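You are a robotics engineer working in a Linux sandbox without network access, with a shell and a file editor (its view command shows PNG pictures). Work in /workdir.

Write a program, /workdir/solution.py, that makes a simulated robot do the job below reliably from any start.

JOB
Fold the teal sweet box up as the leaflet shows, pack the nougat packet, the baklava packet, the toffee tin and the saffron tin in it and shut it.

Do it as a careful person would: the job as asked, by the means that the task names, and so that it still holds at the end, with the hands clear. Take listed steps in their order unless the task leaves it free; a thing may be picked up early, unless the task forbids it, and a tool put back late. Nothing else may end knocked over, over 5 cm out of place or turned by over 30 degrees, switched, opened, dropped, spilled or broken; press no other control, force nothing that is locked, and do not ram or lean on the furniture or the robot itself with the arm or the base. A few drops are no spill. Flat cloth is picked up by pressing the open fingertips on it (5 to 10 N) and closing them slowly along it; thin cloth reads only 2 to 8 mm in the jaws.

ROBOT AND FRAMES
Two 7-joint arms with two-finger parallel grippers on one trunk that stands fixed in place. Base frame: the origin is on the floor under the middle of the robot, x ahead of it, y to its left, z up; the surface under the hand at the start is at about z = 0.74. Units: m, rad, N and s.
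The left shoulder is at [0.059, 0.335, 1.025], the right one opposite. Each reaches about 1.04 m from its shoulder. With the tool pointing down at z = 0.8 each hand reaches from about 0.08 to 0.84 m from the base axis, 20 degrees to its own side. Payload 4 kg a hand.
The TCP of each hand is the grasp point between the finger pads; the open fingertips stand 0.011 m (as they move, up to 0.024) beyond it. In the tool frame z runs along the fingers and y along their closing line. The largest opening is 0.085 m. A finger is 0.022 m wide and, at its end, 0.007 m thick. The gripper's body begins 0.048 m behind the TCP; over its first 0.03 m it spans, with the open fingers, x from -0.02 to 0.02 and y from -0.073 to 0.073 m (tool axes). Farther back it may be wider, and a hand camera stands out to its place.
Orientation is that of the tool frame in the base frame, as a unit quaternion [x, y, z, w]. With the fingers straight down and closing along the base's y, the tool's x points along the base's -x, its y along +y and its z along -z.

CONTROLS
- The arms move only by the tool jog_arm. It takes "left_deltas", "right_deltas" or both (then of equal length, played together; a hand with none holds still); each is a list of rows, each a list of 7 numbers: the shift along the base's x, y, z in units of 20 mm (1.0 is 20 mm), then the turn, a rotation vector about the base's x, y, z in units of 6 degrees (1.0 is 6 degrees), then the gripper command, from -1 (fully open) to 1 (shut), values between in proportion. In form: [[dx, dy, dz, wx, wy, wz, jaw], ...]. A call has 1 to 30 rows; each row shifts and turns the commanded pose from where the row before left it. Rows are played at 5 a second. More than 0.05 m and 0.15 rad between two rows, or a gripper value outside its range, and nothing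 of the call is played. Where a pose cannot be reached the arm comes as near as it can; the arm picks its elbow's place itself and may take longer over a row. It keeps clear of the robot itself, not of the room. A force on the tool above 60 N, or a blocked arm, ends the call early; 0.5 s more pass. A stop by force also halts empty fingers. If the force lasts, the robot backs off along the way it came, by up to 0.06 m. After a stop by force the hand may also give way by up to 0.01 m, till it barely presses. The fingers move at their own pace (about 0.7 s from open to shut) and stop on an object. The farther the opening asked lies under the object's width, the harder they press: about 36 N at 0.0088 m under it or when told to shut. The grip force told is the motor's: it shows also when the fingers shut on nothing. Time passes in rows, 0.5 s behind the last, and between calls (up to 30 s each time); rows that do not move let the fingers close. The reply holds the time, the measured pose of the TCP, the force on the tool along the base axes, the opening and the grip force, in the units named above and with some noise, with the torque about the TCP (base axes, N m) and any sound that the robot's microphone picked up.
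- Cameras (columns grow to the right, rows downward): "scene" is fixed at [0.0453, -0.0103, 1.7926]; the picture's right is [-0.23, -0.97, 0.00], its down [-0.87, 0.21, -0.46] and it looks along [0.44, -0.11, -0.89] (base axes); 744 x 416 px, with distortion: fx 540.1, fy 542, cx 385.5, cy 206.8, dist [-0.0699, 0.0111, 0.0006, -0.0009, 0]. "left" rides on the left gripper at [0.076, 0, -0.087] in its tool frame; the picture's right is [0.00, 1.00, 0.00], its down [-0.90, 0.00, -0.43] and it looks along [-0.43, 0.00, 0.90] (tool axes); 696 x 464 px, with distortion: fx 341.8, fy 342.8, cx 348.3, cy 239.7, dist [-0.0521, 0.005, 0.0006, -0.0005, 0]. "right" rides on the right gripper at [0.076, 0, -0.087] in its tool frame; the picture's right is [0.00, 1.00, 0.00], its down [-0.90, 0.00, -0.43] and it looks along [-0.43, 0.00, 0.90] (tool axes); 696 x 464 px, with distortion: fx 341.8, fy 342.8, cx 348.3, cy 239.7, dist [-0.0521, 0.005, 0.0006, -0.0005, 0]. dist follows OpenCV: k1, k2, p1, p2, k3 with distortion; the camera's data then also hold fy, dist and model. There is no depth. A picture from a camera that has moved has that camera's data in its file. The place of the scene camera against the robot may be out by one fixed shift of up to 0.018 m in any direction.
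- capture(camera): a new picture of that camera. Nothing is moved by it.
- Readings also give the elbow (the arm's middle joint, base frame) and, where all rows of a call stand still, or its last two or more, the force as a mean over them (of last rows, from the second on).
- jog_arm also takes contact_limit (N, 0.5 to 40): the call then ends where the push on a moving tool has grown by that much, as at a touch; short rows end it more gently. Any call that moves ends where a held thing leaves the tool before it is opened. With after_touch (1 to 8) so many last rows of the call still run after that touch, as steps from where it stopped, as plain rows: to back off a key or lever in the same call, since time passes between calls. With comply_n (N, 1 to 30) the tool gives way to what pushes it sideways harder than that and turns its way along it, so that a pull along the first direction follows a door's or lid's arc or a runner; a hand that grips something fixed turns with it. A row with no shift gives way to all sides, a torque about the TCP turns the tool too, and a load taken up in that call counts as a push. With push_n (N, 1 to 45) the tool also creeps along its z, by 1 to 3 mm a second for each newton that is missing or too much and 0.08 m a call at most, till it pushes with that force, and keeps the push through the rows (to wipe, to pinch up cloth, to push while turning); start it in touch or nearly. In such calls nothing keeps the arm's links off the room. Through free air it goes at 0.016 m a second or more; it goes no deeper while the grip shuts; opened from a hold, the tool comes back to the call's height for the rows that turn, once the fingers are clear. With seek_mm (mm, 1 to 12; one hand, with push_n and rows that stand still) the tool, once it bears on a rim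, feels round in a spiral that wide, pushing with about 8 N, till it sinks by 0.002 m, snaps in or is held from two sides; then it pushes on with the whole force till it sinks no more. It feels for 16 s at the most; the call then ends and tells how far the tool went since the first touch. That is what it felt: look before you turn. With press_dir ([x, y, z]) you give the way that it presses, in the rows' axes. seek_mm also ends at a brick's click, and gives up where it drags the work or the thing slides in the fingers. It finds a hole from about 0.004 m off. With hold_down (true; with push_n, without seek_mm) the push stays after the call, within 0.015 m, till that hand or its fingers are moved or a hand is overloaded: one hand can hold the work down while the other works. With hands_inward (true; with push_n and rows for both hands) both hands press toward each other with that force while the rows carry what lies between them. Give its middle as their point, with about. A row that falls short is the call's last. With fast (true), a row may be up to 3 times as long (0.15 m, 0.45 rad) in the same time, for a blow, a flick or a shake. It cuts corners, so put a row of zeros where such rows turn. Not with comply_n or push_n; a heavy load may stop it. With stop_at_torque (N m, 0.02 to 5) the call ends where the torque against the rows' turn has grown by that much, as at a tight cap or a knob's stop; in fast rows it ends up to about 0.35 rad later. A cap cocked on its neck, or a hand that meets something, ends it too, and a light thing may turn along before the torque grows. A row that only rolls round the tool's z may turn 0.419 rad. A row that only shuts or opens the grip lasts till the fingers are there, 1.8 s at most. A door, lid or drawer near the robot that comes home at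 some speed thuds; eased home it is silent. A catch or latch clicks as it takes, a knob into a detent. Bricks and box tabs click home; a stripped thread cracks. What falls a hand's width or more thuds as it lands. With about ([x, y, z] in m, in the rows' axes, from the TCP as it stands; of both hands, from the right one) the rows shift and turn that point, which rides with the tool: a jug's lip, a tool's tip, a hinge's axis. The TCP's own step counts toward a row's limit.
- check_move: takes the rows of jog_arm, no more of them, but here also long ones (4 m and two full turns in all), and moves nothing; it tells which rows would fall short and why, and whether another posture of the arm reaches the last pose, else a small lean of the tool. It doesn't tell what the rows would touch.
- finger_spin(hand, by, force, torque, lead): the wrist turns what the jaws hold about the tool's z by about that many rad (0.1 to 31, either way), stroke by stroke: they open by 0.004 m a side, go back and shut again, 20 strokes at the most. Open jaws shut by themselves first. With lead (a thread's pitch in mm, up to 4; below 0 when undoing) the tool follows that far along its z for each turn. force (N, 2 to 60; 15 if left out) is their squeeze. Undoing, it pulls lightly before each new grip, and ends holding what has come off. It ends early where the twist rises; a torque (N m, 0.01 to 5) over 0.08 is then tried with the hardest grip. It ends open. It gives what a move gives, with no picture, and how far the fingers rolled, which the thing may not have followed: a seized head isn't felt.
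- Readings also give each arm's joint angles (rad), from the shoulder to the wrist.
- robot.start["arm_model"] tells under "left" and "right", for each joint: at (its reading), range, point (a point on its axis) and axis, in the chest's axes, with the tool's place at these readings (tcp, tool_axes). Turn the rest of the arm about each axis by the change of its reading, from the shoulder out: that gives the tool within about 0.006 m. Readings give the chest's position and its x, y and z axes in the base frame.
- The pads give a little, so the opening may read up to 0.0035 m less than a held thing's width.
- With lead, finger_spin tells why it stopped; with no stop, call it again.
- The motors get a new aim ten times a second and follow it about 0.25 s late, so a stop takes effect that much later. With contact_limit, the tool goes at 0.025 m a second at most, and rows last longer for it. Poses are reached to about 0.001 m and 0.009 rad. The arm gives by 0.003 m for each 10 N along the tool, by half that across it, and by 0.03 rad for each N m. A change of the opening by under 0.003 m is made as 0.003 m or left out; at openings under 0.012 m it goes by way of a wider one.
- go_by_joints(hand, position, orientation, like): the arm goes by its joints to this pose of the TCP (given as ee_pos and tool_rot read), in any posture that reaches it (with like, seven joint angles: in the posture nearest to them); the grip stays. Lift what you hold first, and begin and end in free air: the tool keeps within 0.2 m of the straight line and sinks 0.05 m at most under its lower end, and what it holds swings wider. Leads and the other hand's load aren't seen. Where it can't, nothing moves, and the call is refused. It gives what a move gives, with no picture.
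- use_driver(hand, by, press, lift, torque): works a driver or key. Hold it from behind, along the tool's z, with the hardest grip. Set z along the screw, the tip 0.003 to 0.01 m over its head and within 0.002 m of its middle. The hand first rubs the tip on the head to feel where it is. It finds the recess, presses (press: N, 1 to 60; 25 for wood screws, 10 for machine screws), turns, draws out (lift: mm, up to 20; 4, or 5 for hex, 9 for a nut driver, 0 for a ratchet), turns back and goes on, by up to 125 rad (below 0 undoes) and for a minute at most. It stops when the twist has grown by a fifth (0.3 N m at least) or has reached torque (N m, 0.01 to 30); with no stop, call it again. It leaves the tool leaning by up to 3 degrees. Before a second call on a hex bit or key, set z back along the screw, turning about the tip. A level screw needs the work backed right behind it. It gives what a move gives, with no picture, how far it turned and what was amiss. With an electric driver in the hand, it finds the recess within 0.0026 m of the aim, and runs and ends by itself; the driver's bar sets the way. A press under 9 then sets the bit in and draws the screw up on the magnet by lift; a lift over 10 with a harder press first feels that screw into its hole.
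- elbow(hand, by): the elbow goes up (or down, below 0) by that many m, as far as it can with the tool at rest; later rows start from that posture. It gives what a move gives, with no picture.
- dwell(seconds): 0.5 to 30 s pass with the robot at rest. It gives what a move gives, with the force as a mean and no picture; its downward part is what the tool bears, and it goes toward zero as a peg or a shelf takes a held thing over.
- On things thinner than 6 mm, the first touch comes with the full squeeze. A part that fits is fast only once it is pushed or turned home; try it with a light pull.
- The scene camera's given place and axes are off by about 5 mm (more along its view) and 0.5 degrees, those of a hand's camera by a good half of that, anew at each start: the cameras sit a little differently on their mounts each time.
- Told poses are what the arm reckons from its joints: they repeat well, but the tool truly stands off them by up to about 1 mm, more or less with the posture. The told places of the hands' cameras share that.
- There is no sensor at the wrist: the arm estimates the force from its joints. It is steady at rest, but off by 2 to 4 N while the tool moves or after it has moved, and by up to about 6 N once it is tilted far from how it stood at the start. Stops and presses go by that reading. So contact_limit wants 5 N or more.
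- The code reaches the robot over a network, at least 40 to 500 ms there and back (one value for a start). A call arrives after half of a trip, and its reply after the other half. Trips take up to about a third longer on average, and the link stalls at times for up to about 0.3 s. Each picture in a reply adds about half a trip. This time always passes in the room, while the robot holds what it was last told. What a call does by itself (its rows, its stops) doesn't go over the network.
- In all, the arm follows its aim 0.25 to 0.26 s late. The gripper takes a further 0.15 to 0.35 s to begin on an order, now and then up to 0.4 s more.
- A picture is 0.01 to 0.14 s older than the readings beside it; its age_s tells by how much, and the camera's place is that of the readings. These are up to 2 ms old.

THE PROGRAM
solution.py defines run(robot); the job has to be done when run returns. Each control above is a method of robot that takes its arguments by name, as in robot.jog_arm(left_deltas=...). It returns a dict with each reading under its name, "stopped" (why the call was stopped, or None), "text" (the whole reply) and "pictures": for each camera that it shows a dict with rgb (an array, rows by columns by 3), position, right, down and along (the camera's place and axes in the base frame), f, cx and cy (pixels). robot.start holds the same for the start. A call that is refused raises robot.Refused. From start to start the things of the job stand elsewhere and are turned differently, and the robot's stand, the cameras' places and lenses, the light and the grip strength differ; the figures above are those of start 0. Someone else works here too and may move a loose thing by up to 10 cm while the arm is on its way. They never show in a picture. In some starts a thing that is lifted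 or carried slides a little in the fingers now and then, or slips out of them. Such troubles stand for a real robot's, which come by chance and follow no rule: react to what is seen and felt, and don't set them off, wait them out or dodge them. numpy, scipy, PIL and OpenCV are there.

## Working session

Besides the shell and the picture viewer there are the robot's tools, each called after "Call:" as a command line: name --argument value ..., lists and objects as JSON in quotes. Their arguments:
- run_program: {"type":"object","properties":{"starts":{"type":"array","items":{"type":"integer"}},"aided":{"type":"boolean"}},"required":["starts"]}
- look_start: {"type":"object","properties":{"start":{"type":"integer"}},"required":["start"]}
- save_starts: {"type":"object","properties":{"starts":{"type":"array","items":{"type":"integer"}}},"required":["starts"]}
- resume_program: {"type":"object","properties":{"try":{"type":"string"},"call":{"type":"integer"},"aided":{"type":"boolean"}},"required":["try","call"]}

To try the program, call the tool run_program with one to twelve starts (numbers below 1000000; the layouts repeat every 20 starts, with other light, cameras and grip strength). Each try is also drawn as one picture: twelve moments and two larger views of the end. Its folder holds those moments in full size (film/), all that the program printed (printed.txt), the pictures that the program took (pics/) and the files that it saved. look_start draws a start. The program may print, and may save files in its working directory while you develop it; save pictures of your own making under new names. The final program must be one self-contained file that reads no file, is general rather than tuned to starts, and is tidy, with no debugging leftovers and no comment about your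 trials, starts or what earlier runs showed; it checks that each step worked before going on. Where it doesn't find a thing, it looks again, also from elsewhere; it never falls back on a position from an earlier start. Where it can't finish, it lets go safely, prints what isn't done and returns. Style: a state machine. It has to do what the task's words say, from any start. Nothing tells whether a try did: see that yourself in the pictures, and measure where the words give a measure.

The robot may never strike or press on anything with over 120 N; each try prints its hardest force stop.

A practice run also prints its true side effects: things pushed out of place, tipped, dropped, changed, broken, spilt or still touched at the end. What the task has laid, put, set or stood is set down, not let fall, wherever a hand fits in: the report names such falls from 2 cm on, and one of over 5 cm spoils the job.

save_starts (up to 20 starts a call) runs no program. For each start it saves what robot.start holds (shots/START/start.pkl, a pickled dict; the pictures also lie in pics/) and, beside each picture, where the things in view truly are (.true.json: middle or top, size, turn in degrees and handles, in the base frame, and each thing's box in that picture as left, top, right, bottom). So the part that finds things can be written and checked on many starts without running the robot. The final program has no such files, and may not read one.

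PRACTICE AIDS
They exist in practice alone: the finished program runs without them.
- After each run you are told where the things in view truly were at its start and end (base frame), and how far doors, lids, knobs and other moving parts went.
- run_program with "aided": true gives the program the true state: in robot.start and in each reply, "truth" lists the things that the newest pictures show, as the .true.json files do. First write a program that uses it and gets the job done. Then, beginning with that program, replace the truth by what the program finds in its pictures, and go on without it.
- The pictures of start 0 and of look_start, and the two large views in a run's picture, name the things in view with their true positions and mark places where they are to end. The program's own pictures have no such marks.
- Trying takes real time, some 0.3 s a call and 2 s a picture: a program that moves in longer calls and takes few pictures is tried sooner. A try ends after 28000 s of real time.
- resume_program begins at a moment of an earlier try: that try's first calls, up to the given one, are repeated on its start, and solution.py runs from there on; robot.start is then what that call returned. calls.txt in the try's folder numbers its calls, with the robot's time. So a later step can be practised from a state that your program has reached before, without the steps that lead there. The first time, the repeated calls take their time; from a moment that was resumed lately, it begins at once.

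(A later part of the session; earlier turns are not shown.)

```bash
cd /workdir/dev; cat f/e_job.py
```

```text
# ----------------------------------------------------------------------- the job

CAMERAS = ("scene", L, R)
LOCKED = {"front wall": 89.4, "wall top": 90, "inner wall": 89.3, "near side": 89.2, "far side": 89.2,
          "near front ear": 89.6, "far front ear": 89.6}
BACK_CREASE = np.array([-91.8, CARD / 2])   # v and w of the back wall's crease
LID_CREASE = np.array([-91.8, 49.4])        # and of the lid's, with the back wall upright
LID_LENGTH, WALL = 173, 47.9
LOOKOUTS = (((50, 330), (50, -440)), ((-90, 390), (-90, -500)), ((130, 390), (130, -500)), ((0, 20), (-150, -300)))


def heading(angle):
    """The way (v, w) at that angle from the upright, toward the box's front."""
    return np.array([sind(angle), cosd(angle)])


class Job:
    """The state machine: each state does one step, checks it and returns the next state."""

    STEPS = {
        "survey": "finding the box",
        "near_side": "folding the near side up",
        "far_side": "folding the far side up",
        "front_ears": "folding the front ears in",
        "inner_wall": "creasing the inner wall",
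        "front_wall": "creasing the front wall",
        "roll_over": "rolling the front wall over the ears",
        "lock": "locking the inner wall",
        "back_ears": "folding the back ears in",
        "near_wing": "folding the near wing",
        "far_wing": "folding the far wing",
        "flap": "folding the lid's flap",
        "lift_lid": "lifting the lid off the mat",
        "back_wall": "raising the back wall",
        "pack": "packing the sweets",
        "tuck": "closing the lid and tucking its flap in",
        "press_home": "pressing the lid home",
        "reopen": "laying the lid back to close it anew",
    }

    def __init__(self, robot):
        self.robot, self.arms, self.box = robot, Arms(robot), Box()
        self.sweets = [Sweet(name) for name in SWEETS]
        self.unpacked = list(self.sweets)
        self.balances = {}
        self.folding = {}     # the crease angles that the step in hand should leave
        self.home = None      # where the box was first seen: the sweets lie to either side of it
        self.setbacks = dict.fromkeys(self.STEPS, 0)
        self.state = "survey"

    def run(self):
        while self.state:
            try:
                self.state = getattr(self, self.state)()
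            except Setback as setback:
                print(f"Setback in {self.STEPS[self.state]}: {setback}")
                self.setbacks[self.state] += 1
                self.back_off()
                if self.setbacks[self.state] > (7 if self.state == "pack" else 4):
                    print("Not done: " + ", ".join(self.undone()))
                    return
                self.state = setback.resume or self.state
        print("The box is folded, packed and shut.")

    def undone(self):
        steps = list(self.STEPS)
        for step in steps[steps.index("tuck" if self.state == "reopen" else self.state):-1]:
            if step == "pack":
                yield from (f"packing the {sweet.name}" for sweet in self.unpacked)
            else:
                yield self.STEPS[step]

    # Looking and getting about

    def view(self, camera, reply):
        view = View(camera, reply["pictures"][camera], limbs(self.arms.readings, camera))
        view.mount(self.box.state[MOUNT[camera]])
        view.balance = self.balances.get(camera, view.balance)
        return view

    def views(self, cameras=CAMERAS):
        return [self.view(camera, self.robot.capture(camera=camera)) for camera in cameras]

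    def look(self, expected=None, cameras=CAMERAS):
        """Follows the box in new pictures, and returns them."""
        views = self.views(cameras)
        if not self.box.follow(views, expected or {}):
            raise Setback("the box isn't seen well")
        self.arms.frame = self.box.frame
        return views

    def check_fold(self, least, resume=None):
        """Sees that the creases in hand have stayed bent, together by least degrees or more."""
        self.look(self.folding)
        names, self.folding = list(self.folding), {}
        if sum(self.box[name] for name in names) < least:
            raise Setback(f"the {names[0]} didn't stay folded", resume)

    def travel(self, **ways):
        """Lifts the hands clear of the box and takes them along these ways; the shorter way waits for the longer."""
        arms, plans = self.arms, {}
        for hand, way in ways.items():
            here = at(*arms.pose(hand)[:4], arms.pose(hand)[4:6])
            height = max(self.box.height_along([here, *way]) + 28, 75)
            across = [at(*pose[:2], max(pose[2], height), pose[3], pose[4:6], pose[6]) for pose in (here, *way)]
            plans[hand] = [here] + [arms.reachable(hand, pose, 0) for pose in across]
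        count = max(map(len, plans.values()))
        arms.move(**{hand: plan[:2] + [STILL] * (count - len(plan)) + plan[2:] + [ways[hand][-1], STILL]
                     for hand, plan in plans.items()})
        for hand in ways:
            arms.sync(hand)

    def approach(self, **ways):
        """Travels, and makes sure that the box is still where it was."""
        self.travel(**ways)
        before = self.box.state[:4].copy()
        views = self.look()
        if np.abs((self.box.state[:4] - before) * (1, 1, 0, 3)).max() > 12:
            raise Setback("the box has moved")
        return views

    def back_off(self):
        """Puts back what is carried, lets go of the box and draws both hands clear of it."""
        arms = self.arms
        for _ in range(2):
            try:
                if self.arms.carried:
                    (hand, pose), self.arms.carried = self.arms.carried, None
                    if self.holds(hand):
                        self.travel(**{hand: [arms.frame.from_base(pose) + shift(w=45)]})
                        self.feel_down(hand, arms.frame.from_base(pose))
                        self.let_go(hand)
                ways = {}
                for hand in HANDS:
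                    here = arms.pose(hand)
                    gap = min(here[6] + 18, 85) if here[6] > arms.aim(hand)[6] + 1.5 else KEEP
                    back = here[:3] - attitude(here)[:, 2] * max(0, min(90, 200 - here[2]))
                    ways[hand] = [at(*here[:3]), at(gap=gap), STILL, STILL, STILL, at(*back)]
                arms.move(**ways)
                self.look(self.folding)
                return
            except Setback as setback:
                print(f"While backing off: {setback}")

    def spot(self, sweet, views):
        return sweet.find(views, self.home.point([-10, -60, 0]), (252, 600), self.box.state[2] - 2)

    def clear_lane(self, views, v_range, lanes):
        """The first of these u at which no sweet lies in a finger's way over that range of v."""
        rims = [self.box.frame.local(sweet.rim()) for sweet in self.sweets if self.spot(sweet, views) or sweet.place is not None]
        rims = np.vstack([np.full((1, 3), 1e3), *rims])
        along = np.maximum(np.maximum(v_range[0] - rims[:, 1], rims[:, 1] - v_range[1]), 0)
        return max(lanes, key=lambda u: min(np.hypot(rims[:, 0] - u, along).min(), 28))

    # Folding a panel that lies flat

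    def stroke(self, edge, hold, steps):
        """Plays (pose, push) steps, with the holding hand bearing against the push."""
        self.arms.move(**{edge.hand: [pose for pose, _ in steps],
                          hold.hand: [hold.against(-0.55 * push * edge.out[:2]) for _, push in steps]})

    def land(self, edge, hold, gap):
        """Presses the box down and feels for the mat just outside the edge."""
        arms, outside = self.arms, edge.length + 6
        doubt = min(2 * np.sqrt(self.box.covariance[2, 2]), 5)
        arms.move(**{edge.hand: [edge.at(outside, 9 + doubt, gap), edge.at(outside, -4 - doubt, gap), STILL],
                     hold.hand: [hold.above(0), hold.against()]}, step=12)
        floor = arms.pose(edge.hand)[2] - edge.crease[2]
        if doubt and abs(floor) < 2 + 2 * doubt:
            self.box.take_height(self.box.state[2] + floor + 0.7)
            self.look()
            self.box.end_calibration()
            floor = arms.pose(edge.hand)[2] - edge.crease[2]
        if floor > 2:
            raise Setback("the finger didn't reach the mat")
        edge.crease[2] += floor

    def break_crease(self, edge, hold, push):
        """Lifts the edge by friction: the two fingertips take turns, so that one gets a grip low on it."""
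        self.land(edge, hold, 24)
        steps = [(0, 0, 6, -4, 0), (0, push / 2, 6, -4, 0), (0, push, 5, -4, 0), (0, push, 0, -4, 3)]
        steps += [(0, push, 0, -4, 6)] * 2 + [(0, push, 0, 4, 6)] * 2
        steps += [(a, push * min(1, 1.45 - a / 40), 0, 4, 6) for a in (3, 6, 9, 12, 15, 18, 21, 25, 30, 35)]
        self.stroke(edge, hold, [(edge.rocked(edge.arc(a, force, down), twist, roll), force * cosd(a))
                                 for a, force, down, twist, roll in steps])
        if self.arms.give(edge.hand) @ edge.out < 2.5:
            raise Setback("the finger slipped off the edge")

    def fold_panel(self, name, edge, hold, push, over, rest, via=()):
        """Folds a panel up and on along the (distance, w) points of over, and sees that it rests at about rest."""
        length, scale = edge.length, edge.length / 47
        if self.box[name] > rest - 13:
            return
        self.approach(**{edge.hand: [*via, edge.at(length + 6, 30, 24)], hold.hand: [hold.above(20)]})
        self.folding = {name: rest}
        if self.box[name] < 25:
            self.break_crease(edge, hold, push)
        else:
            self.land(edge, hold, 24)
        back = [edge.at(length + 5, 31 * scale, 24), edge.at(length + 9, 12), STILL, STILL, STILL, STILL,
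                edge.at(length + 5, 2), edge.at(length - 3, 2)]
        up = [edge.at(38 * scale, 3)] + [edge.at(d * scale, w * scale) for d, w in ((35, 9), (30, 16), (20, 23), (3, 27))]
        self.arms.move(**{edge.hand: back + up + [edge.at(*point) for point in over],
                          hold.hand: [hold.against()] * len(back) + [hold.against(-4 * edge.out[:2])]})
        self.check_fold(rest - 13)

    def fold_side(self, name, s, via=()):
        edge = Edge(self.arms, L, (s * 96.5, 18), (s, 0), 47, 180)
        over = [(-13, 26), (-24, 25), (-24, 25), (-3, 45), (16, 85)]
        self.fold_panel(name, edge, Hold(self.arms, R, -40 * s, -12), 20 - 2 * s, over, 60, via)

    def fold_wing(self, name, s, via):
        edge = Edge(self.arms, R, (s * 92, -258), (s, 0), 40, -180)
        over = [(-11, 22), (-22, 18), (-28, 10), (-31, 0), (-31, 0), (-20, 22), (-3, 38), (10, 80)]
        self.fold_panel(name, edge, Hold(self.arms, L, -50 * s, -228), 19.5 - 1.5 * s, over, 90, via)

    # The states

    def survey(self):
        arms, box, again = self.arms, self.box, self.setbacks["survey"]
        views = self.views() if again else [self.view(camera, self.robot.start) for camera in CAMERAS]
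        box.search(views, 330, (0,))
        box.follow(views, {})
        arms.frame = self.home = box.frame
        arms.move(left=[arms.reachable(L, at(0, 130 + 40 * again, 250, 180, (0, 0), 0)), STILL],
                  right=[arms.reachable(R, at(0, -260 - 40 * again, 250, -180, (0, 0), 0)), STILL], swing=16, fast=True)
        for view in self.look():
            balance = box.grey_balance(view)
            if balance is not None:
                self.balances[view.name] = balance
        self.travel(left=[at(-100, 170, 170, 180, (0, 0), 0)], right=[Hold(arms, R, 40, -12).above(110) + shift(v=-60)])
        arms.raise_elbows(*HANDS)
        self.look()
        return "near_side"

    def near_side(self):
        self.fold_side("near side", -1)
        return "far_side"

    def far_side(self):
        self.fold_side("far side", 1, [at(-100, 70, 85, 180, (0, 0), 0), at(0, 90, 95, 180, (0, 0), 0)])
        return "front_ears"

    def front_ears(self):
        arms = self.arms

        def finger(s, angle):
            off = np.interp(angle, (140, 172), (12, 7))
            u = 100 - 42 * sind(angle) + off * cosd(angle) + 14 * max(0, 1 - angle / 30)
            v = 88 + 42 * cosd(angle) + off * sind(angle)
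            lean = (s * 12 * cosd(angle), 16 + 4 * sind(angle))
            return arms.reachable(L, at(s * u, v, 9 + 8 * sind(angle), 180 + 0.45 * s * angle, lean, 0))
        hold = Hold(arms, R, -40, -12)
        for s, name in ((1, "far front ear"), (-1, "near front ear")):
            if self.box[name] > 55:
                continue
            start = arms.reachable(L, finger(s, 0) + shift(u=8 * s))
            self.travel(left=[start + shift(w=45)], right=[hold.above(8)])
            self.folding = {name: 88}
            arms.move(left=[start, *[finger(s, a) for a in (0, 20, 45, 70, 95, 120, 145, 160, 172)], STILL],
                      right=[hold.against()], step=30)
            arms.go(L, *[finger(s, a) for a in (140, 110, 80)], at(v=120, w=85, spin=180 + 20 * s))
            self.check_fold(55)
        return "inner_wall"

    def front_lane(self, views):
        return self.clear_lane(views, (195, 235), (-10, 10, -30, 30, -48, 48))

    def leaning(self, u, lean_u, *points):
        """Poses of the left finger, back toward the front wall, from (v, w, lean_v) points."""
        return [self.arms.reachable(L, at(u, v, w, 180, (lean_u, lean), 0)) for v, w, lean in points]

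    def inner_wall(self):
        arms = self.arms
        if self.box["wall top"] + self.box["inner wall"] > 45:
            return "front_wall"
        self.travel(left=[arms.reachable(L, at(0, 200, 130, 180, (0, 0), 0))])
        u = self.front_lane(self.look())
        edge, hold = Edge(arms, L, (u, 143), (0, 1), 50, 180, 6, 5), Hold(arms, R, u, 8)
        self.approach(left=[edge.at(56, 30)], right=[hold.above(20)])
        self.folding = {"inner wall": 32, "wall top": 32}
        self.land(edge, hold, 0)
        steps = [(0, 0, 5), (0, 6, 5), (0, 12, 3)] + [(a, 12, 0) for a in (4, 8, 12, 16, 20, 27, 32, 40, 46)] + [(53, 9, 0), (60, 7, 0)]
        self.stroke(edge, hold, [(edge.arc(*step), step[1] * cosd(step[0])) for step in steps])
        if arms.give(L) @ edge.out < 2.5:
            raise Setback("the finger slipped off the edge")
        arms.move(left=[edge.at(16, 43), *self.leaning(u, 0, (185, 44, 5), (206, 24, 18), (206, 7, 30))], right=[hold.against()])
        arms.go(L, *self.leaning(u, 0, (196, 6, 30), (192, 9, 30), (187, 15, 30), (179, 22, 30), (164, 28, 30),
                                 (146, 31, 30), (133, 29, 30), (124, 24, 30)), step=20)
        arms.go(L, *self.leaning(u, 0, (146, 33, 30), (172, 40, 30), (184, 56, 28), (178, 80, 27)))
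        self.check_fold(35)
        return "front_wall"

    def front_wall(self):
        arms = self.arms
        u = np.clip(arms.pose(R)[0], -30, 30)
        hold = Hold(arms, R, u, 8)

        def grip(wall, slope, along=20, gap=0):
            """The jaws on the inner wall, with the front wall at that angle."""
< truncated lines 302-456 >
...LL, STILL])
        self.check_pinch(R, "the wing")
        self.folding = {"back wall": 15, "lid": 0}
        arc = ((4, 1), (10, 3), (18, 4), (26, 4), (34, 3), (45, 2), (56, 1))
        arms.go(R, *[wing(angle, pull) for angle, pull in arc if angle > start], step=36)
        arms.go(R, wing(44), wing(32), wing(20), wing(20, gap=24), STILL, STILL, wing(20, gap=24, height=62))
        self.check_fold(8)
        return "back_wall"

    def behind_lid(self, angle, along, lean):
        """The right finger on the outside of the lid: to 90 the back wall turns with it, then the lid alone."""
        crease, along = (BACK_CREASE, along + WALL) if angle <= 90 else (LID_CREASE, along)
        touch = crease + along * np.array([-cosd(angle), sind(angle)]) - CARD / 2 * np.array([sind(angle), cosd(angle)])
        return self.arms.reachable(R, at(0, *(touch - 11 * np.array([cosd(lean), sind(lean)])), -270, (0, -lean), 0))

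    def under_lid(self, angle):
        """The right finger as a wedge under the lid's end."""
        end = BACK_CREASE + (WALL + LID_LENGTH + 1.5) * np.array([-cosd(angle), sind(angle)])
        tip = end + 25 * np.array([sind(30), -cosd(30)]) - 11 * np.array([cosd(30), sind(30)])
        return self.arms.reachable(R, at(0, *tip, -270, (0, -30), 0))

    def wedge_way(self):
        """The right finger's way in under the lid's end as it stands, and up with it."""
        angle = max(self.lid_slope() - 3, 10)
        return [self.under_lid(angle) + shift(v=-30)] + [self.under_lid(a) for a in (14, 23, 34, 46, 60) if a > angle]

    def back_wall(self):
        arms, hold = self.arms, self.tray_hold()
        start, *rise = self.wedge_way() + [self.behind_lid(75, 148, 28), self.behind_lid(90, 148, 22)]
        self.travel(left=[hold.above(8)], right=[start + shift(0, -30, 60)])
        self.folding = {"back wall": 30.5, "lid": 0}
        arms.move(left=[hold.against()], right=[start, *rise, self.behind_lid(98, 148, 22), STILL])
        arms.go(R, *rise[::-1][:4], self.under_lid(34), self.under_lid(34) + shift(0, -50, 40))
        self.check_fold(24, "lift_lid")
        return "pack" if self.unpacked else "tuck"

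    # Packing

    def lookout(self, hand, u, v):
        return self.arms.reachable(hand, at(u, v, 250, SIGN[hand] * 190, (0, 0), 0))

    def seek(self, sweet):
        """Finds the sweet, looking from ever new places."""
        for left, right in LOOKOUTS:
            self.travel(left=[self.lookout(L, *left)], right=[self.lookout(R, *right)])
            views = self.look()
            if self.spot(sweet, views):
                return
        sweet.ruled_out.clear()
        spot = sweet.tumbled_spot(views, self.arms.frame.point([0, 0, 28]), (140, 260))
        if spot is not None:
            sweet.place = np.array([*spot, 0])
            if self.spot(sweet, views):
                return
            self.lay_flat(sweet, spot)
        raise Setback(f"the {sweet.name} isn't seen lying flat")

    def hand_for(self, spot):
        """The hand that is nearer to that spot, with the other one out of its way."""
        arms = self.arms
        hand, other = sorted(HANDS, key=lambda hand: arms.stretch(hand, at(*arms.frame.local(spot), 0, (0, 0))))
        if abs(arms.pose(other)[1]) < 310:
            self.travel(**{other: [self.lookout(other, *LOOKOUTS[0][HANDS.index(other)])]})
        return hand

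    def obstacles(self, sweet):
        """Points along the edges of the box and of the other sweets."""
        others = [other.rim() for other in self.sweets if other is not sweet and other.place is not None]
        return np.vstack([self.box.rims(), *map(self.arms.frame.local, others)])

    def lay_flat(self, sweet, spot):
        """Lays a sweet flat that stands on edge or leans: a fingertip draws its top away from the nearest edges."""
        arms, hand = self.arms, self.hand_for(spot)
        top = arms.reachable(hand, at(*arms.frame.local(spot)[:2], 10, SIGN[hand] * 190, (0, 0), 0), 260, 15)
        offsets = top[:2] - self.obstacles(sweet)[:, :2]
        away = np.sum(offsets / (np.linalg.norm(offsets, axis=1, keepdims=True) + 3) ** 3, 0)
        self.travel(**{hand: [top + shift(w=68)]})
        self.feel_down(hand, top)
        arms.go(hand, arms.aim(hand) + shift(*36 * away / np.linalg.norm(away), -3.5), STILL, step=8)
        arms.go(hand, at(w=110))

    def in_tray(self, sweet):
        return np.all(np.abs(self.box.frame.local(sweet.rim())[:, :2]) < (100, 95))

    def grasp_pose(self, hand, sweet, spin):
        """The open jaws round the sweet: as near to that spin as leaves the hand room."""
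        arms, (u, v, _) = self.arms, self.arms.frame.local(sweet.place[:3])
        obstacles = self.obstacles(sweet)
        across = SIGN[hand] * (sweet.place[3] - arms.frame.yaw) % 180
        spins = range(0, 301, 30) if sweet.round else [a for a in (across - 180, across, across + 180) if -20 <= a <= 320]
        options = []
        for option in SIGN[hand] * np.array(spins):
            lean = arms.reachable(hand, at(u, v, 0, option, (0, 0)), 260, 15)[4:6]
            pose = standing(u, v, CARD * self.in_tray(sweet), option, lean, sweet.size[1])
            for opening in (28, 12):
                clear = min(room(pose + shift(gap=opening), obstacles), 8)
                merit = clear + opening / 10 - abs(option - spin) / 100 - 30 * abs(attitude(pose)[2, 1])
                options.append((merit, pose + shift(gap=opening)))
        return max(options, key=lambda option: option[0])[1]

    def feel_down(self, hand, pose):
        """Lowers the hand to the pose, or till it meets something; tells how far it stays above the pose."""
        self.arms.go(hand, pose, contact_limit=7)
        return self.arms.pose(hand)[2] - pose[2]

    def holds(self, hand):
        return self.arms.readings[hand + "_gripper_force"] > 2

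    def let_go(self, hand):
        arms = self.arms
        arms.carried = None
        arms.go(hand, at(gap=arms.aim(hand)[6] + 12), STILL, STILL, STILL, at(w=110))

    def close_in(self, hand, sweet):
        """Brings the open jaws over the sweet by ever closer looks; gives the pose that has them round it."""
        grasp = self.grasp_pose(hand, sweet, SIGN[hand] * 250)
        for height in (100, 55, 55, 55):
            self.travel(**{hand: [grasp + shift(w=height)]})
            before, spin, views = sweet.place, grasp[3], self.views([hand])
            fit = sweet.find(views, before, 132, self.box.state[2] + (CARD if self.in_tray(sweet) else -2))
            if not fit:
                sweet.ruled_out.append(before)
                raise Setback(f"the {sweet.name} isn't where it was seen")
            grasp = self.grasp_pose(hand, sweet, spin)
            if height == 100:
                continue
            if fit < 0.46 and np.abs(grasp[:2]).max() < 135:
                spot = sweet.tumbled_spot(views, sweet.place[:3] + 12 * UP, 40)
                self.lay_flat(sweet, sweet.place[:3] if spot is None else spot)
                raise Setback(f"the {sweet.name} doesn't lie flat")
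            if np.linalg.norm((sweet.place - before)[:2]) < 10 and abs(grasp[3] - spin) < 15:
                return grasp
        raise Setback(f"the {sweet.name} keeps moving")

    def pick_up(self, hand, sweet):
        arms, width = self.arms, sweet.size[1]
        grasp = self.close_in(hand, sweet)
        arms.go(hand, grasp + shift(w=30 + 25 * self.in_tray(sweet)), STILL)
        above = self.feel_down(hand, grasp)
        if above > 25:
            raise Setback(f"something is in the way to the {sweet.name}")
        if above > 2:
            grasp[2] += above + 2
        grasp[6] = width - 3.5
        arms.go(hand, grasp + shift(gap=11), grasp, STILL, STILL)
        arms.carried = hand, arms.frame.to_base(grasp)
        arms.go(hand, grasp + shift(w=30), STILL)
        if not self.holds(hand):
            sweet.place = None
            raise Setback(f"the fingers didn't get the {sweet.name}")

    def put_in(self, hand, sweet):
        arms, spin = self.arms, SIGN[hand] * 270
        u, v = arms.pose(hand)[:2]
        if v < -330 or (v < -150 and u < -100):
            # The way round the raised lid is far lower than that over it.
            lane = [(v if v > -330 else min(v, -385), 110), (max(v, -200), 110), (sweet.slot[1], 80)]
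            arms.go(hand, at(w=110), *[arms.reachable(hand, at(-152, *point, spin, (0, 0)), 260, 15) for point in lane])
        for _ in range(3):
            lean = arms.reachable(hand, arms.leant_aside(hand, at(*sweet.slot, 110, spin, (0, 0)), 20))[4:6]
            place = standing(*sweet.slot, CARD, spin, lean, arms.aim(hand)[6])
            self.travel(**{hand: [place + shift(w=72)]})
            if not self.holds(hand):
                raise Setback(f"the {sweet.name} slipped out")
            before = arms.frame
            _, view = self.look(cameras=("scene", hand))
            if np.linalg.norm(arms.frame.origin - before.origin) > 12:
                continue
            top = before.point([*sweet.slot, CARD + 70 + sweet.size[2]])
            seen, fit = sweet.match([view], top, [before.yaw + 90])
            place -= shift(v=(before.local(seen[:3])[1] - sweet.slot[1]) * (fit > 0.25))
            arms.go(hand, place + shift(w=66), STILL)
            if self.feel_down(hand, place - shift(w=1.5)) < 18:
                self.let_go(hand)
                sweet.place = np.array([*arms.frame.point([*sweet.slot, CARD + sweet.size[2]]), arms.frame.yaw + 90])
                return
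        raise Setback(f"the {sweet.name} doesn't go into its place")

    def pack(self):
        """Packs one sweet. One that can't be had waits for the next, which may lie in its way."""
        arms, sweet = self.arms, self.unpacked[self.setbacks["pack"] // 4 % len(self.unpacked)]
        self.seek(sweet)
        hand = self.hand_for(sweet.place[:3])
        self.pick_up(hand, sweet)
        self.put_in(hand, sweet)
        sweet.ruled_out.clear()
        if not (sweet.find(self.views([hand]), arms.frame.origin, 92, arms.frame.origin[2] + CARD) and self.in_tray(sweet)):
            raise Setback(f"the {sweet.name} isn't seen in the box")
        self.unpacked.remove(sweet)
        self.setbacks["pack"] = 0
        return "pack" if self.unpacked else "tuck"

    # Shutting

    @staticmethod
    def on_flap(lid, flap):
        """A point (v, w) on the outside of the flap, at those angles of the lid and the flap."""
        return LID_CREASE + LID_LENGTH * heading(lid) + 25 * heading(lid + flap) + CARD / 2 * heading(lid + flap - 90)

    def astride(self, lid, outer, gap=50):
        """The left jaws astride the lid's end: one fingertip at outer (v, w), the other on the lid at that angle."""
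        below = CARD / 2 - (outer - LID_CREASE) @ heading(lid - 90)
        lean = np.degrees(np.arcsin(below / gap)) + lid - 90
        return self.arms.reachable(L, jaws(0, *(outer + gap / 2 * heading(lean - 90)), 180, (0, lean), gap))

    def tuck(self):
        """The left jaws steer the lid's end and bend its flap in, while the right finger backs the wall."""
        arms, box = self.arms, self.box
        if self.lid_slope() < 16:
            raise Setback("the lid has sunk back on the mat", "lift_lid")
        if box["lid"] > 24:
            raise Setback("the lid's crease is bent already", "reopen")
        pushes = (75, 140, 28), (90, 140, 22), (110, 140, 20), (130, 140, 22), (145, 115, 25), (158, 70, 28)
        way = self.wedge_way() + [self.behind_lid(*push) for push in pushes]
        stop, brace = arms.reachable(L, at(0, 105, 14, 270, (0, 28), 0)), self.behind_lid(90, -6, 15)
        self.approach(left=[stop + shift(0, 35, 70)], right=[way[0] + shift(0, -35, 60)])
        self.folding = {"lid": 86, "back wall": 89, "flap": 90}
        arms.move(left=[stop + shift(v=10), stop], right=[way[0]])
        arms.go(R, *way[1:], STILL)
        first = self.astride(69, self.on_flap(69, 50))
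        arms.go(L, stop + shift(v=14), stop + shift(0, 50, 60), at(v=160, w=135), first + shift(w=30), STILL, first, STILL)
        arms.go(R, way[-1] + shift(0, -14, 20), brace + shift(0, -20, 45), brace + shift(v=-10), STILL, brace, STILL)

        def squeeze(steps, closer=0):
            poses = [(self.astride(lid, self.on_flap(lid, flap)), np.array([0, push, 0])) for lid, flap, push in steps]
            arms.move(left=[arms.loaded(L, pose, force) - shift(v=closer / 2) for pose, force in poses] + [STILL],
                      right=[arms.loaded(R, brace, -force) + shift(v=closer / 2) for _, force in poses], step=6)
            return (arms.pose(L) - poses[-1][0] - arms.pose(R) + brace)[1]
        slack = squeeze([(69.5, 62, 1.5), (70, 76, 3), (71, 90, 4), (72, 102, 4.5)])
        squeeze([(74, 105, 4.5), (76.5, 106, 4.5), (79, 102, 4.5)], np.clip(slack, -4, 4))
        arms.move(left=[self.astride(82, np.array([90, 57.5])), self.astride(85.5, np.array([94, 59])), STILL],
                  right=[brace], step=6)
        self.stand_back()
        if box["back wall"] < 78 or box["back wall"] + box["lid"] < 166:
            raise Setback("the lid sprang open", "reopen")
        return "press_home"

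    def stand_back(self):
        arms = self.arms
        arms.move(left=[at(w=100), self.lookout(L, 40, 220) - shift(w=60)],
                  right=[arms.aim(R) - shift(v=15), self.lookout(R, 40, -260) - shift(w=60)])
        arms.call(self.robot.dwell, seconds=1.5)
        self.look(self.folding)

    def press_home(self):
        arms, box = self.arms, self.box
        home = arms.reachable(L, at(0, 50, 46.5, 180, (0, 0), 0))
        self.approach(left=[home + shift(w=50)])
        self.folding = {"lid": 91, "back wall": 89, "flap": 88}
        arms.go(L, home, STILL, contact_limit=14)
        short = arms.pose(L)[2] - home[2]
        self.stand_back()
        if box["back wall"] < 78 or box["back wall"] + box["lid"] < 168:
            raise Setback("the lid didn't stay shut", "reopen")
        if short > 7:
            raise Setback("the lid doesn't go all the way down")
        return None

    def reopen(self):
        """Lays a lid that has sprung open flat again: with its crease bent, its wings would jam on the back ears."""
        arms, hold = self.arms, self.tray_hold()
        way = [arms.reachable(R, at(0, *(BACK_CREASE + 190 * heading(angle)), -270, (0, -6), 0))
               for angle in np.linspace(min(self.lid_slope() - 66, 35), -89, 8)]
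        self.approach(left=[hold.above(20)], right=[way[0] + shift(w=70)])
        self.folding = {"back wall": 6, "lid": 10, "flap": 46}
        arms.move(left=[hold.above(0), hold.against()], right=[STILL, way[0]])
        arms.go(R, *way[1:], STILL, STILL, way[-1] + shift(0, 15, 90), step=30)
        self.look(self.folding)
        self.folding = {}
        if self.box["lid"] > 24:
            raise Setback("the lid didn't stay down")
        return "lift_lid"


def run(robot):
    Job(robot).run()
```

```bash
cd /workdir/dev; sed -n 296,462p f/e_job.py
```

```text
        arms = self.arms
        u = np.clip(arms.pose(R)[0], -30, 30)
        hold = Hold(arms, R, u, 8)

        def grip(wall, slope, along=20, gap=0):
            """The jaws on the inner wall, with the front wall at that angle."""
            v, w = (91.5, CARD / 2) + 48.2 * np.array([cosd(wall), sind(wall)]) + along * np.array([cosd(slope), sind(slope)])
            return arms.reachable(L, jaws(u, v, w, 180, (0, 90 - slope), gap))
        wall = max(self.box["front wall"], 0)
        slope = 63 + wall * 0.7
        self.travel(left=[grip(wall, slope, 76, 44)], right=[hold.above(8)])
        arms.move(left=[grip(wall, slope, 22, 44)], right=[hold.against()])
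        arms.go(L, grip(wall, slope, 20, 8), grip(wall, slope), STILL, STILL, jaw=14)
        self.check_pinch(L, "the inner wall")
        self.folding = {"front wall": 33}
        pull = [grip(*angles) for angles in ((12, 68), (24, 75), (36, 82), (50, 88), (62, 92), (74, 95)) if angles[0] > wall]
        arms.go(L, *pull, STILL, grip(52, 92), grip(32, 88), grip(32, 88, gap=26), STILL, STILL, grip(32, 88, 70, 26))
        self.check_fold(20)
        return "roll_over"

    def check_pinch(self, hand, what):
        if not 1.5 < self.arms.gap(hand) < 6:
            raise Setback(f"the fingers missed {what}")

    def side_grip(self, s, v):
        """The right hand's pose on a side wall that stands upright."""
        return self.arms.leant_aside(R, at(s * 96.5, v, 18, -270, (0, -20), 0), 40)

    def roll_over(self):
        """The left finger rolls the front wall over the ears, while the right hand stands each side upright in turn."""
        arms = self.arms

        def around(s, pose):
            return standing(s * 119, pose[1], CARD + 1, pose[3], pose[4:6], 57)

        def pinch(s, pose, press):
            arms.go(R, around(s, pose) + shift(v=-24, w=78), around(s, pose), around(s, pose) + shift(u=-11 * s, w=13))
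            arms.go(R, pose + shift(u=2 * s, gap=9), pose, STILL, STILL, arms.loaded(R, pose, press * UP), jaw=12)
            self.check_pinch(R, "the side wall")

        def release(pose):
            arms.go(R, pose, pose + shift(gap=22), STILL, STILL, pose + shift(0, -15, 65, 22))
        near, far = self.side_grip(-1, -20), self.side_grip(1, -55)
        self.travel(left=self.leaning(35, 4, (180, 75, 25)), right=[around(-1, near) + shift(v=-24, w=78)])
        arms.raise_elbows(*HANDS)
        self.look()
        arms.go(L, *self.leaning(35, 4, (168, 34, 33), (166, 32, 33)))
        pinch(-1, near, 10)
        arms.go(L, *self.leaning(35, 4, (146, 30, 35), (135, 38, 35), (121, 47, 35), (105, 55, 34), (88, 62, 31)), step=18)
        arms.go(L, *self.leaning(35, 4, (70, 64, 25), (58, 62, 20), (53, 59, 18)), step=14)
        release(near)
        pinch(1, far, 0)
        arms.go(L, *self.leaning(35, 4, (51, 50, 18), (49, 40, 18)), step=8)
        release(far)
        self.folding = {name: self.box[name] for name in LOCKED}
        self.look(dict(LOCKED, **{"wall top": 65, "inner wall": 40}))
        return "lock"

    def lock(self):
        """The left jaws bite the doubled wall together, and the right finger presses its tabs into their slots."""
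        arms, clicks = self.arms, self.arms.clicks
        lean_u = arms.reachable(L, at(55, 75, 15, 180, (12, 0)))[4]

        def bite(inner, outer, w, lean=0):
            return jaws(55, (inner + outer) / 2, w + 11 * abs(sind(lean_u)), 180, (lean_u, lean), outer - inner)

        def finger(v, w, lean=(-10, -20)):
            return arms.reachable(R, at(-54, v, w, -270, lean, 0))
        hold, top = Hold(arms, R, -38, 5, force=20), finger(88, 59, (-20, -18))
        try:
            arms.move(left=[at(lean=(max(lean_u, 4), 22))],
                      right=[at(0, -70, 100, gap=0), finger(10, 85), finger(46, 62), finger(47, 38)])
            arms.go(L, at(35, 50, 52), at(50, 72, 80, 180, (lean_u, 8)), bite(44, 99, 75), STILL, STILL, bite(44, 99, 54), bite(44, 98, 40))
            arms.move(left=[bite(44, 97, 36), bite(47, 95, 28), bite(52, 94, 22)], right=[finger(48, 30), finger(50, 22), finger(54, 15)])
            arms.move(left=[STILL, bite(56, 94, 17, -2), bite(61, 94, 13, -5), bite(66, 94, 9, -7)],
                      right=[finger(35, 16), hold.above(8), hold.above(0), hold.against()])
            for _ in range(4):
                arms.go(L, bite(86, 86, 10, -7), STILL, STILL)
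                arms.go(L, bite(86, 86, 11, 4), bite(86, 86, 12, 15), STILL, swing=6)
                arms.go(L, bite(88, 88, 11), STILL)
                if arms.gap(L) < 11:
                    break
            arms.go(R, hold.above(0), hold.above(60), top + shift(w=14), top)
            for force in (30, 42, 42):
                arms.move(left=[STILL, at(gap=13), STILL, STILL, STILL], right=[arms.loaded(R, top - shift(w=5), force * UP)])
                if arms.clicks > clicks:
                    break
                arms.go(L, at(gap=0), STILL, STILL, STILL)
            arms.go(L, at(gap=26), STILL, STILL)
            arms.move(left=[STILL, at(w=85)], right=[top, top + shift(w=30)])
        except Setback as setback:
            if arms.clicks == clicks:
                raise Setback(str(setback), "roll_over")
            self.back_off()
        if arms.clicks == clicks:
            raise Setback("the tabs didn't click", "roll_over")
        self.box.firm, self.folding = LOCKED, {}
        return "back_ears"

    def tray_hold(self):
        """The left hand holds the tray down by its floor or, once that is full, by the front wall."""
        if self.unpacked:
            return Hold(self.arms, L, 0, 42, 22)
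        return Hold(self.arms, L, 0, 88, 10, force=18, height=WALL + CARD)

    def back_ears(self):
        arms = self.arms

        def finger(s, angle, off=15, w=24):
            u, v = 96.5 - 40 * sind(angle) + off * cosd(angle), -88 - 40 * cosd(angle) - off * sind(angle)
            return arms.reachable(R, at(s * u, v, w, -180, (0, -10), 0))
        hold = self.tray_hold()
        if arms.aim(R)[3] < -200:
            arms.go(R, at(w=100), at(-110, -60, 110, lean=(0, 0), gap=0), at(-130, -140, 110))
            arms.go(R, at(spin=-180), swing=23)
        for s, name in ((-1, "near back ear"), (1, "far back ear")):
            if self.box[name] > 62:
                continue
            self.approach(left=[hold.above(20)], right=[finger(s, 0, 24, 75)])
            self.folding = {name: 90}
            arms.move(left=[hold.above(0), hold.against()], right=[STILL, finger(s, 0, 24)])
            arms.go(R, *[finger(s, a) for a in (0, 30, 60, 90, 120)], finger(s, 150, 13), finger(s, 172, 8), STILL, step=24)
            arms.go(R, finger(s, 140), finger(s, 100), finger(s, 75, 18), finger(s, 75, 18, 75))
            self.check_fold(62)
        return "near_wing"

    def near_wing(self):
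        self.fold_wing("near wing", -1, [at(60, -260, 100, -180, (0, 0), 0), at(-150, -300, 100, -180, (0, 0), 0)])
        return "far_wing"

    def far_wing(self):
        self.fold_wing("far wing", 1, [at(-120, -350, 85, -180, (0, 0), 0), at(60, -350, 90, -180, (0, 0), 0)])
        return "flap"

    def flap(self):
        """The flap is folded only square: it must spring back, to bear on the front wall and hold the lid shut."""
        arms = self.arms
        self.travel(right=[arms.reachable(R, at(60, -340, 130, -200, (0, 0), 0))])
        u = self.clear_lane(self.look(), (-385, -352), (0, 20, -20, 38, -38))
        edge = Edge(arms, R, (u, -312.7), (0, -1), 39.3, -270)
        over = [(-5, 25), (-5, 25), (15, 28), (28, 40), (20, 75)]
        self.fold_panel("flap", edge, Hold(arms, L, u, -205, 20), 20, over, 45)
        return "lift_lid"

    def lid_slope(self):
        """How far the lid's end is raised, as seen from the back wall's crease."""
        return self.box["back wall"] + self.box["lid"] * LID_LENGTH / (WALL + LID_LENGTH)

    def lift_lid(self):
        """Lifts the lid by its near wing, far enough for the back wall's crease to keep it off the mat."""
        arms = self.arms

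        def wing(angle, pull=0, gap=0, height=16):
            v, w = BACK_CREASE + (165 + pull) * np.array([-cosd(angle), sind(angle)]) + height * np.array([sind(angle), cosd(angle)])
            return arms.reachable(R, jaws(-91.5, v, w, -270, (0, 0.8 * angle - 20), gap))
        hold, start = self.tray_hold(), max(self.lid_slope(), 0)
        self.travel(left=[hold.above(60)], right=[wing(start, gap=30, height=75)])
        arms.raise_elbows(L)
        self.approach(left=[hold.above(20)])
        arms.move(left=[hold.above(0), hold.against()], jaw=20,
                  right=[STILL, wing(start, gap=30), wing(start, gap=8), wing(start), STILL, STILL])
        self.check_pinch(R, "the wing")
        self.folding = {"back wall": 15, "lid": 0}
        arc = ((4, 1), (10, 3), (18, 4), (26, 4), (34, 3), (45, 2), (56, 1))
        arms.go(R, *[wing(angle, pull) for angle, pull in arc if angle > start], step=36)
        arms.go(R, wing(44), wing(32), wing(20), wing(20, gap=24), STILL, STILL, wing(20, gap=24, height=62))
        self.check_fold(8)
```

```bash
cd /workdir/dev; cat f/a_base.py f/b_arms.py
```

```text
"""Folds the teal sweet box, packs the four sweets in it and shuts it.

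Lengths are in mm and angles in degrees. The box frame has its origin under the
middle of the box's base: u points away from the robot, v toward the box's front
wall (the robot's left) and w up. A hand's pose is the array
[u, v, w, spin, lean_u, lean_v, gap] and refers to the tip of the shut fingers.
"""
import re

import cv2
import numpy as np
from scipy.spatial.transform import Rotation

L, R = HANDS = ("left", "right")
SIGN = {L: 1, R: -1}
SHOULDER = {L: np.array([59.0, 335, 1025]), R: np.array([59.0, -335, 1025])}
UP = np.array([0, 0, 1.0])
DOWN = np.diag([-1.0, 1.0, -1.0])
TIP = 24.5      # from the TCP to the tip of the shut fingers
WRIST = 334     # from that tip to the wrist
CARD = 3.0      # thickness of the card
KEEP = np.nan   # leaves a value of a pose as it is


def sind(a):
    return np.sin(np.radians(a))


def cosd(a):
    return np.cos(np.radians(a))


def turn(rotvec):
    return cv2.Rodrigues(np.radians(np.array(rotvec, float)))[0]


def at(u=KEEP, v=KEEP, w=KEEP, spin=KEEP, lean=(KEEP, KEEP), gap=KEEP):
    return np.array([u, v, w, spin, *lean, gap], float)


def shift(u=0, v=0, w=0, gap=0):
    return at(u, v, w, 0, (0, 0), gap)


STILL = at()


def attitude(pose):
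    return turn([-pose[5], pose[4], 0]) @ turn([0, 0, pose[3]]) @ DOWN


class Frame:
    """A level frame, given by its place and its turn in the base frame."""

    def __init__(self, x, y, z, yaw):
        self.origin, self.yaw, self.axes = np.array([x, y, z], float), yaw, turn([0, 0, yaw])

    def point(self, p):
        return np.asarray(p, float) @ self.axes.T + self.origin

    def local(self, p):
        return (np.asarray(p, float) - self.origin) @ self.axes

    def to_base(self, q):
        return at(*self.point(q[:3]), q[3] + self.yaw, self.axes[:2, :2] @ q[4:6], q[6])

    def from_base(self, q):
        return at(*self.local(q[:3]), q[3] - self.yaw, q[4:6] @ self.axes[:2, :2], q[6])


class Setback(Exception):
    """A step that didn't work out; resume names the state to go on with, if not the same."""

    def __init__(self, why, resume=None):
        super().__init__(why)
        self.resume = resume


# --------------------------------------------------------------- moving the arms

class Arms:
    """Moves both hands through poses of the box frame."""

    def __init__(self, robot):
        self.robot, self.readings = robot, robot.start
        self.frame = Frame(0, 0, 0, 0)
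        self.clicks = 0
        self.carried = None   # the hand that holds a sweet, and where it took it
        self.aims = {}
        for hand in HANDS:
            spin = SIGN[hand] * np.degrees(2.5 - self.readings[hand + "_joint angles"][6])
            self.aims[hand] = at(spin=spin, gap=min(self.readings[hand + "_finger_gap"] * 1000, 85))
            self.sync(hand)

    def call(self, control, **arguments):
        try:
            self.readings = control(**arguments)
        except self.robot.Refused as refusal:
            raise Setback(f"the robot refused: {refusal}")
        self.clicks += self.readings["text"].count("click")

    def measured(self, hand):
        """The hand's pose in the base frame."""
        axes = Rotation.from_quat(self.readings[hand + "_tool_rot"]).as_matrix()
        back = -axes[:, 2]
        aside = np.hypot(*back[:2])
        lean = back[:2] / max(aside, 1e-9) * np.degrees(np.arctan2(aside, back[2]))
        spun = turn([-lean[1], lean[0], 0]).T @ axes @ DOWN
        spin = np.degrees(np.arctan2(spun[1, 0], spun[0, 0]))
        spin += 360 * np.round((self.aims[hand][3] - spin) / 360)
        tip = np.array(self.readings[hand + "_ee_pos"]) * 1000 - TIP * back
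        return at(*tip, spin, lean, self.readings[hand + "_finger_gap"] * 1000)

    def sync(self, hand):
        self.aims[hand][:6] = self.measured(hand)[:6]

    def pose(self, hand):
        return self.frame.from_base(self.measured(hand))

    def aim(self, hand):
        return self.frame.from_base(self.aims[hand])

    def give(self, hand):
        """How far a load holds the tip off its aim."""
        return self.pose(hand)[:3] - self.aim(hand)[:3]

    def gap(self, hand):
        return self.readings[hand + "_finger_gap"] * 1000

    @staticmethod
    def row(start, end):
        before, after = attitude(start), attitude(end)
        travel = end[:3] - start[:3] - TIP * (after - before)[:, 2]
        rotation = np.degrees(Rotation.from_matrix(after @ before.T).as_rotvec())
        return [float(x) for x in (*(travel / 20), *(rotation / 6), np.clip(1 - end[6] / 42.5, -1, 1))]

    def spread(self, ways, step, swing, jaw):
        """The hands' poses row by row; step, swing and jaw limit a row's shift, turn and change of gap."""
        poses = {hand: [self.aim(hand)] for hand in ways}
        for i in range(max(map(len, ways.values()))):
            goals, rows = {}, 1
            for hand, way in ways.items():
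                goal = way[i] if i < len(way) else STILL
                goals[hand] = np.where(np.isnan(goal), poses[hand][-1], goal)
                change = goals[hand] - poses[hand][-1]
                spin, tilt = abs(change[3]), np.hypot(*change[4:6])
                need = max((np.linalg.norm(change[:3]) + 0.43 * tilt) / step,
                           (np.hypot(spin, tilt) + 0.4 * min(spin, tilt)) / swing, abs(change[6]) / jaw)
                rows = max(rows, int(np.ceil(need - 1e-6)))
            for hand, goal in goals.items():
                poses[hand] += list(np.linspace(poses[hand][-1], goal, rows + 1)[1:])
        return poses

    def move(self, left=(), right=(), step=44, swing=8, jaw=99, **options):
        """Plays the hands' waypoints in step with each other."""
        poses = self.spread({hand: way for hand, way in zip(HANDS, (left, right)) if len(way)}, step, swing, jaw)
        for i in range(0, max(map(len, poses.values())) - 1, 30):
            parts = {hand: [self.frame.to_base(pose) for pose in way[i:i + 31]] for hand, way in poses.items()}
            deltas = {hand + "_deltas": list(map(self.row, part, part[1:])) for hand, part in parts.items()}
            self.call(self.robot.jog_arm, **deltas, **options)
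            self.aims.update({hand: part[-1] for hand, part in parts.items()})
            stopped, aims = self.readings["stopped"], {hand: self.aim(hand) for hand in HANDS}
            if not stopped and "out of reach" not in self.readings["text"]:
                continue
            for hand in HANDS if stopped else poses:
                self.sync(hand)
            if stopped and "contact_limit" in options:
                return
            let_go = re.search(r"row (\d+).*held thing left", stopped or "")
            if let_go and not self.carried:
                # Shut fingers that only push a panel count as holding it, so the rest is played on.
                rest = {hand: poses.get(hand, [])[i + max(int(let_go[1]), 1):] or [aims[hand]] for hand in HANDS}
                return self.move(**rest, step=step, swing=swing, **options)
            raise Setback(stopped or "a pose is out of reach")

    def go(self, hand, *way, **options):
        self.move(**{hand: way}, **options)

    def raise_elbows(self, *hands):
        """With the elbows up, the arms keep clear of each other over the box."""
        for hand in hands:
            self.call(self.robot.elbow, hand=hand, by=0.3)
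            self.sync(hand)

    def stretch(self, hand, pose):
        """The distance from the shoulder to the wrist at that pose."""
        pose = self.frame.to_base(at(*pose[:3], 0, pose[4:6], 0))
        return np.linalg.norm(pose[:3] - WRIST * attitude(pose)[:, 2] - SHOULDER[hand])

    def reachable(self, hand, pose, least=300, most_lean=0):
        """The pose, leant toward or away from the robot as far as its reach asks."""
        pose = pose.copy()
        while self.stretch(hand, pose) > 720 and pose[4] > -40:
            pose[4] -= 1
        while self.stretch(hand, pose) < least and pose[4] < most_lean:
            pose[4] += 1
        return pose

    def leant_aside(self, hand, pose, most_lean):
        """The pose, leant toward the hand's own side as far as its reach asks."""
        pose = pose.copy()
        while self.stretch(hand, pose) > 712 and SIGN[hand] * pose[5] < most_lean:
            pose[5] += SIGN[hand]
        return pose

    def compliance(self, hand, pose):
        """How many mm the tip gives for each N on it."""
        dx, dy = (self.frame.point(pose[:3]) - SHOULDER[hand])[:2] / 1000
        return np.array([[0.58, 0, 0.5 * dx], [0, 0.58, 0.4 * dy], [0.5 * dx, 0.4 * dy, 0.3 + dx * dx + dy * dy]])

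    def loaded(self, hand, pose, force):
        """The aim that leaves the tip at pose under this force on it."""
        return pose - shift(*self.compliance(hand, pose) @ force)


def jaws(u, v, w, spin, lean, gap):
    """The pose that has the open fingertips on either side of (u, v, w)."""
    pose = at(u, v, w, spin, lean, gap)
    pose[:3] += attitude(pose)[:, 2] * (57.1 - np.sqrt(57.1 ** 2 - max(gap / 2 - 4.9, 0) ** 2))
    return pose


def standing(u, v, floor, spin, lean, gap):
    """The jaws about (u, v), with their lowest corner just off the floor."""
    x, y, _ = np.abs(attitude(at(spin=spin, lean=lean))[2])
    return jaws(u, v, floor + 2.5 + 11 * x + (gap / 2 + 7) * y, spin, lean, gap)


def room(pose, points):
    """How near the fingers, the body or the camera of a hand that comes down to that pose get to the points."""
    x, y, z = ((points - pose[:3]) @ attitude(pose)).T
    parts = ((0, 11, pose[6] / 2 + 5, 5, 0), (0, 25, 0, 73, 60), (60, 55, 0, 40, 75))
    gaps = [(abs(x - mid_x) - half_x, abs(abs(y) - mid_y) - half_y, z + back) for mid_x, half_x, mid_y, half_y, back in parts]
    return np.linalg.norm(np.maximum(gaps, 0), axis=1).min()


class Hold:
    """A shut hand that presses the box on the mat, leaning away from the other hand."""

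    def __init__(self, arms, hand, u, v, lean=24, force=32, height=CARD):
        self.arms, self.hand = arms, hand
        self.pose = arms.reachable(hand, at(u, v, 0, SIGN[hand] * 270, (-8, SIGN[hand] * lean), 0), 480, 8)
        self.pose[2] = height + 11 * sind(lean) + 6 * abs(sind(self.pose[4]))
        self.force = min(force, 25 / arms.compliance(hand, self.pose)[2, 2])

    def above(self, w):
        return self.pose + shift(w=w)

    def against(self, push=(0, 0)):
        return self.arms.loaded(self.hand, self.pose, np.array([*push, self.force]))


class Edge:
    """Poses of a fingertip that works on the free edge of a panel, length from its crease."""

    def __init__(self, arms, hand, crease, out, length, spin, half=11, overhang=1):
        self.arms, self.hand, self.length, self.spin = arms, hand, length, spin
        self.out, self.crease = np.array([*out, 0], float), np.array([*crease, 0], float)
        landing = self.crease + self.out * (length + half + 6)
        self.lean = arms.reachable(hand, at(*landing, spin, -self.out[:2] * overhang))[4:6]
        tilt = -np.dot(self.lean, out)
        self.half = half * cosd(tilt) + CARD * np.tan(np.radians(tilt))
        self.crease[2] = half * sind(tilt)

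    def at(self, distance, w, gap=0):
        """The finger with its leading face that far outside the crease."""
        return at(*(self.crease + self.out * (distance + self.half) + UP * w), self.spin, self.lean, gap)

    def arc(self, angle, push, down=0):
        """The finger pushing along the panel at that angle, so that friction carries the edge."""
        along, across = self.out * cosd(angle) + UP * sind(angle), UP * cosd(angle) - self.out * sind(angle)
        pose = self.at(self.length * cosd(angle), self.length * sind(angle))
        return self.arms.loaded(self.hand, pose, push * along - min(2, angle / 6) * across + down * UP)

    def rocked(self, pose, twist, roll):
        """The pose with the fingers a little apart, twisted so that one of them bears, and rolled along the edge."""
        change = at(*(self.out * 19 * abs(sind(twist)) + UP * roll / 3), twist, np.cross(UP, self.out)[:2] * roll, 24)
        return pose + change
```

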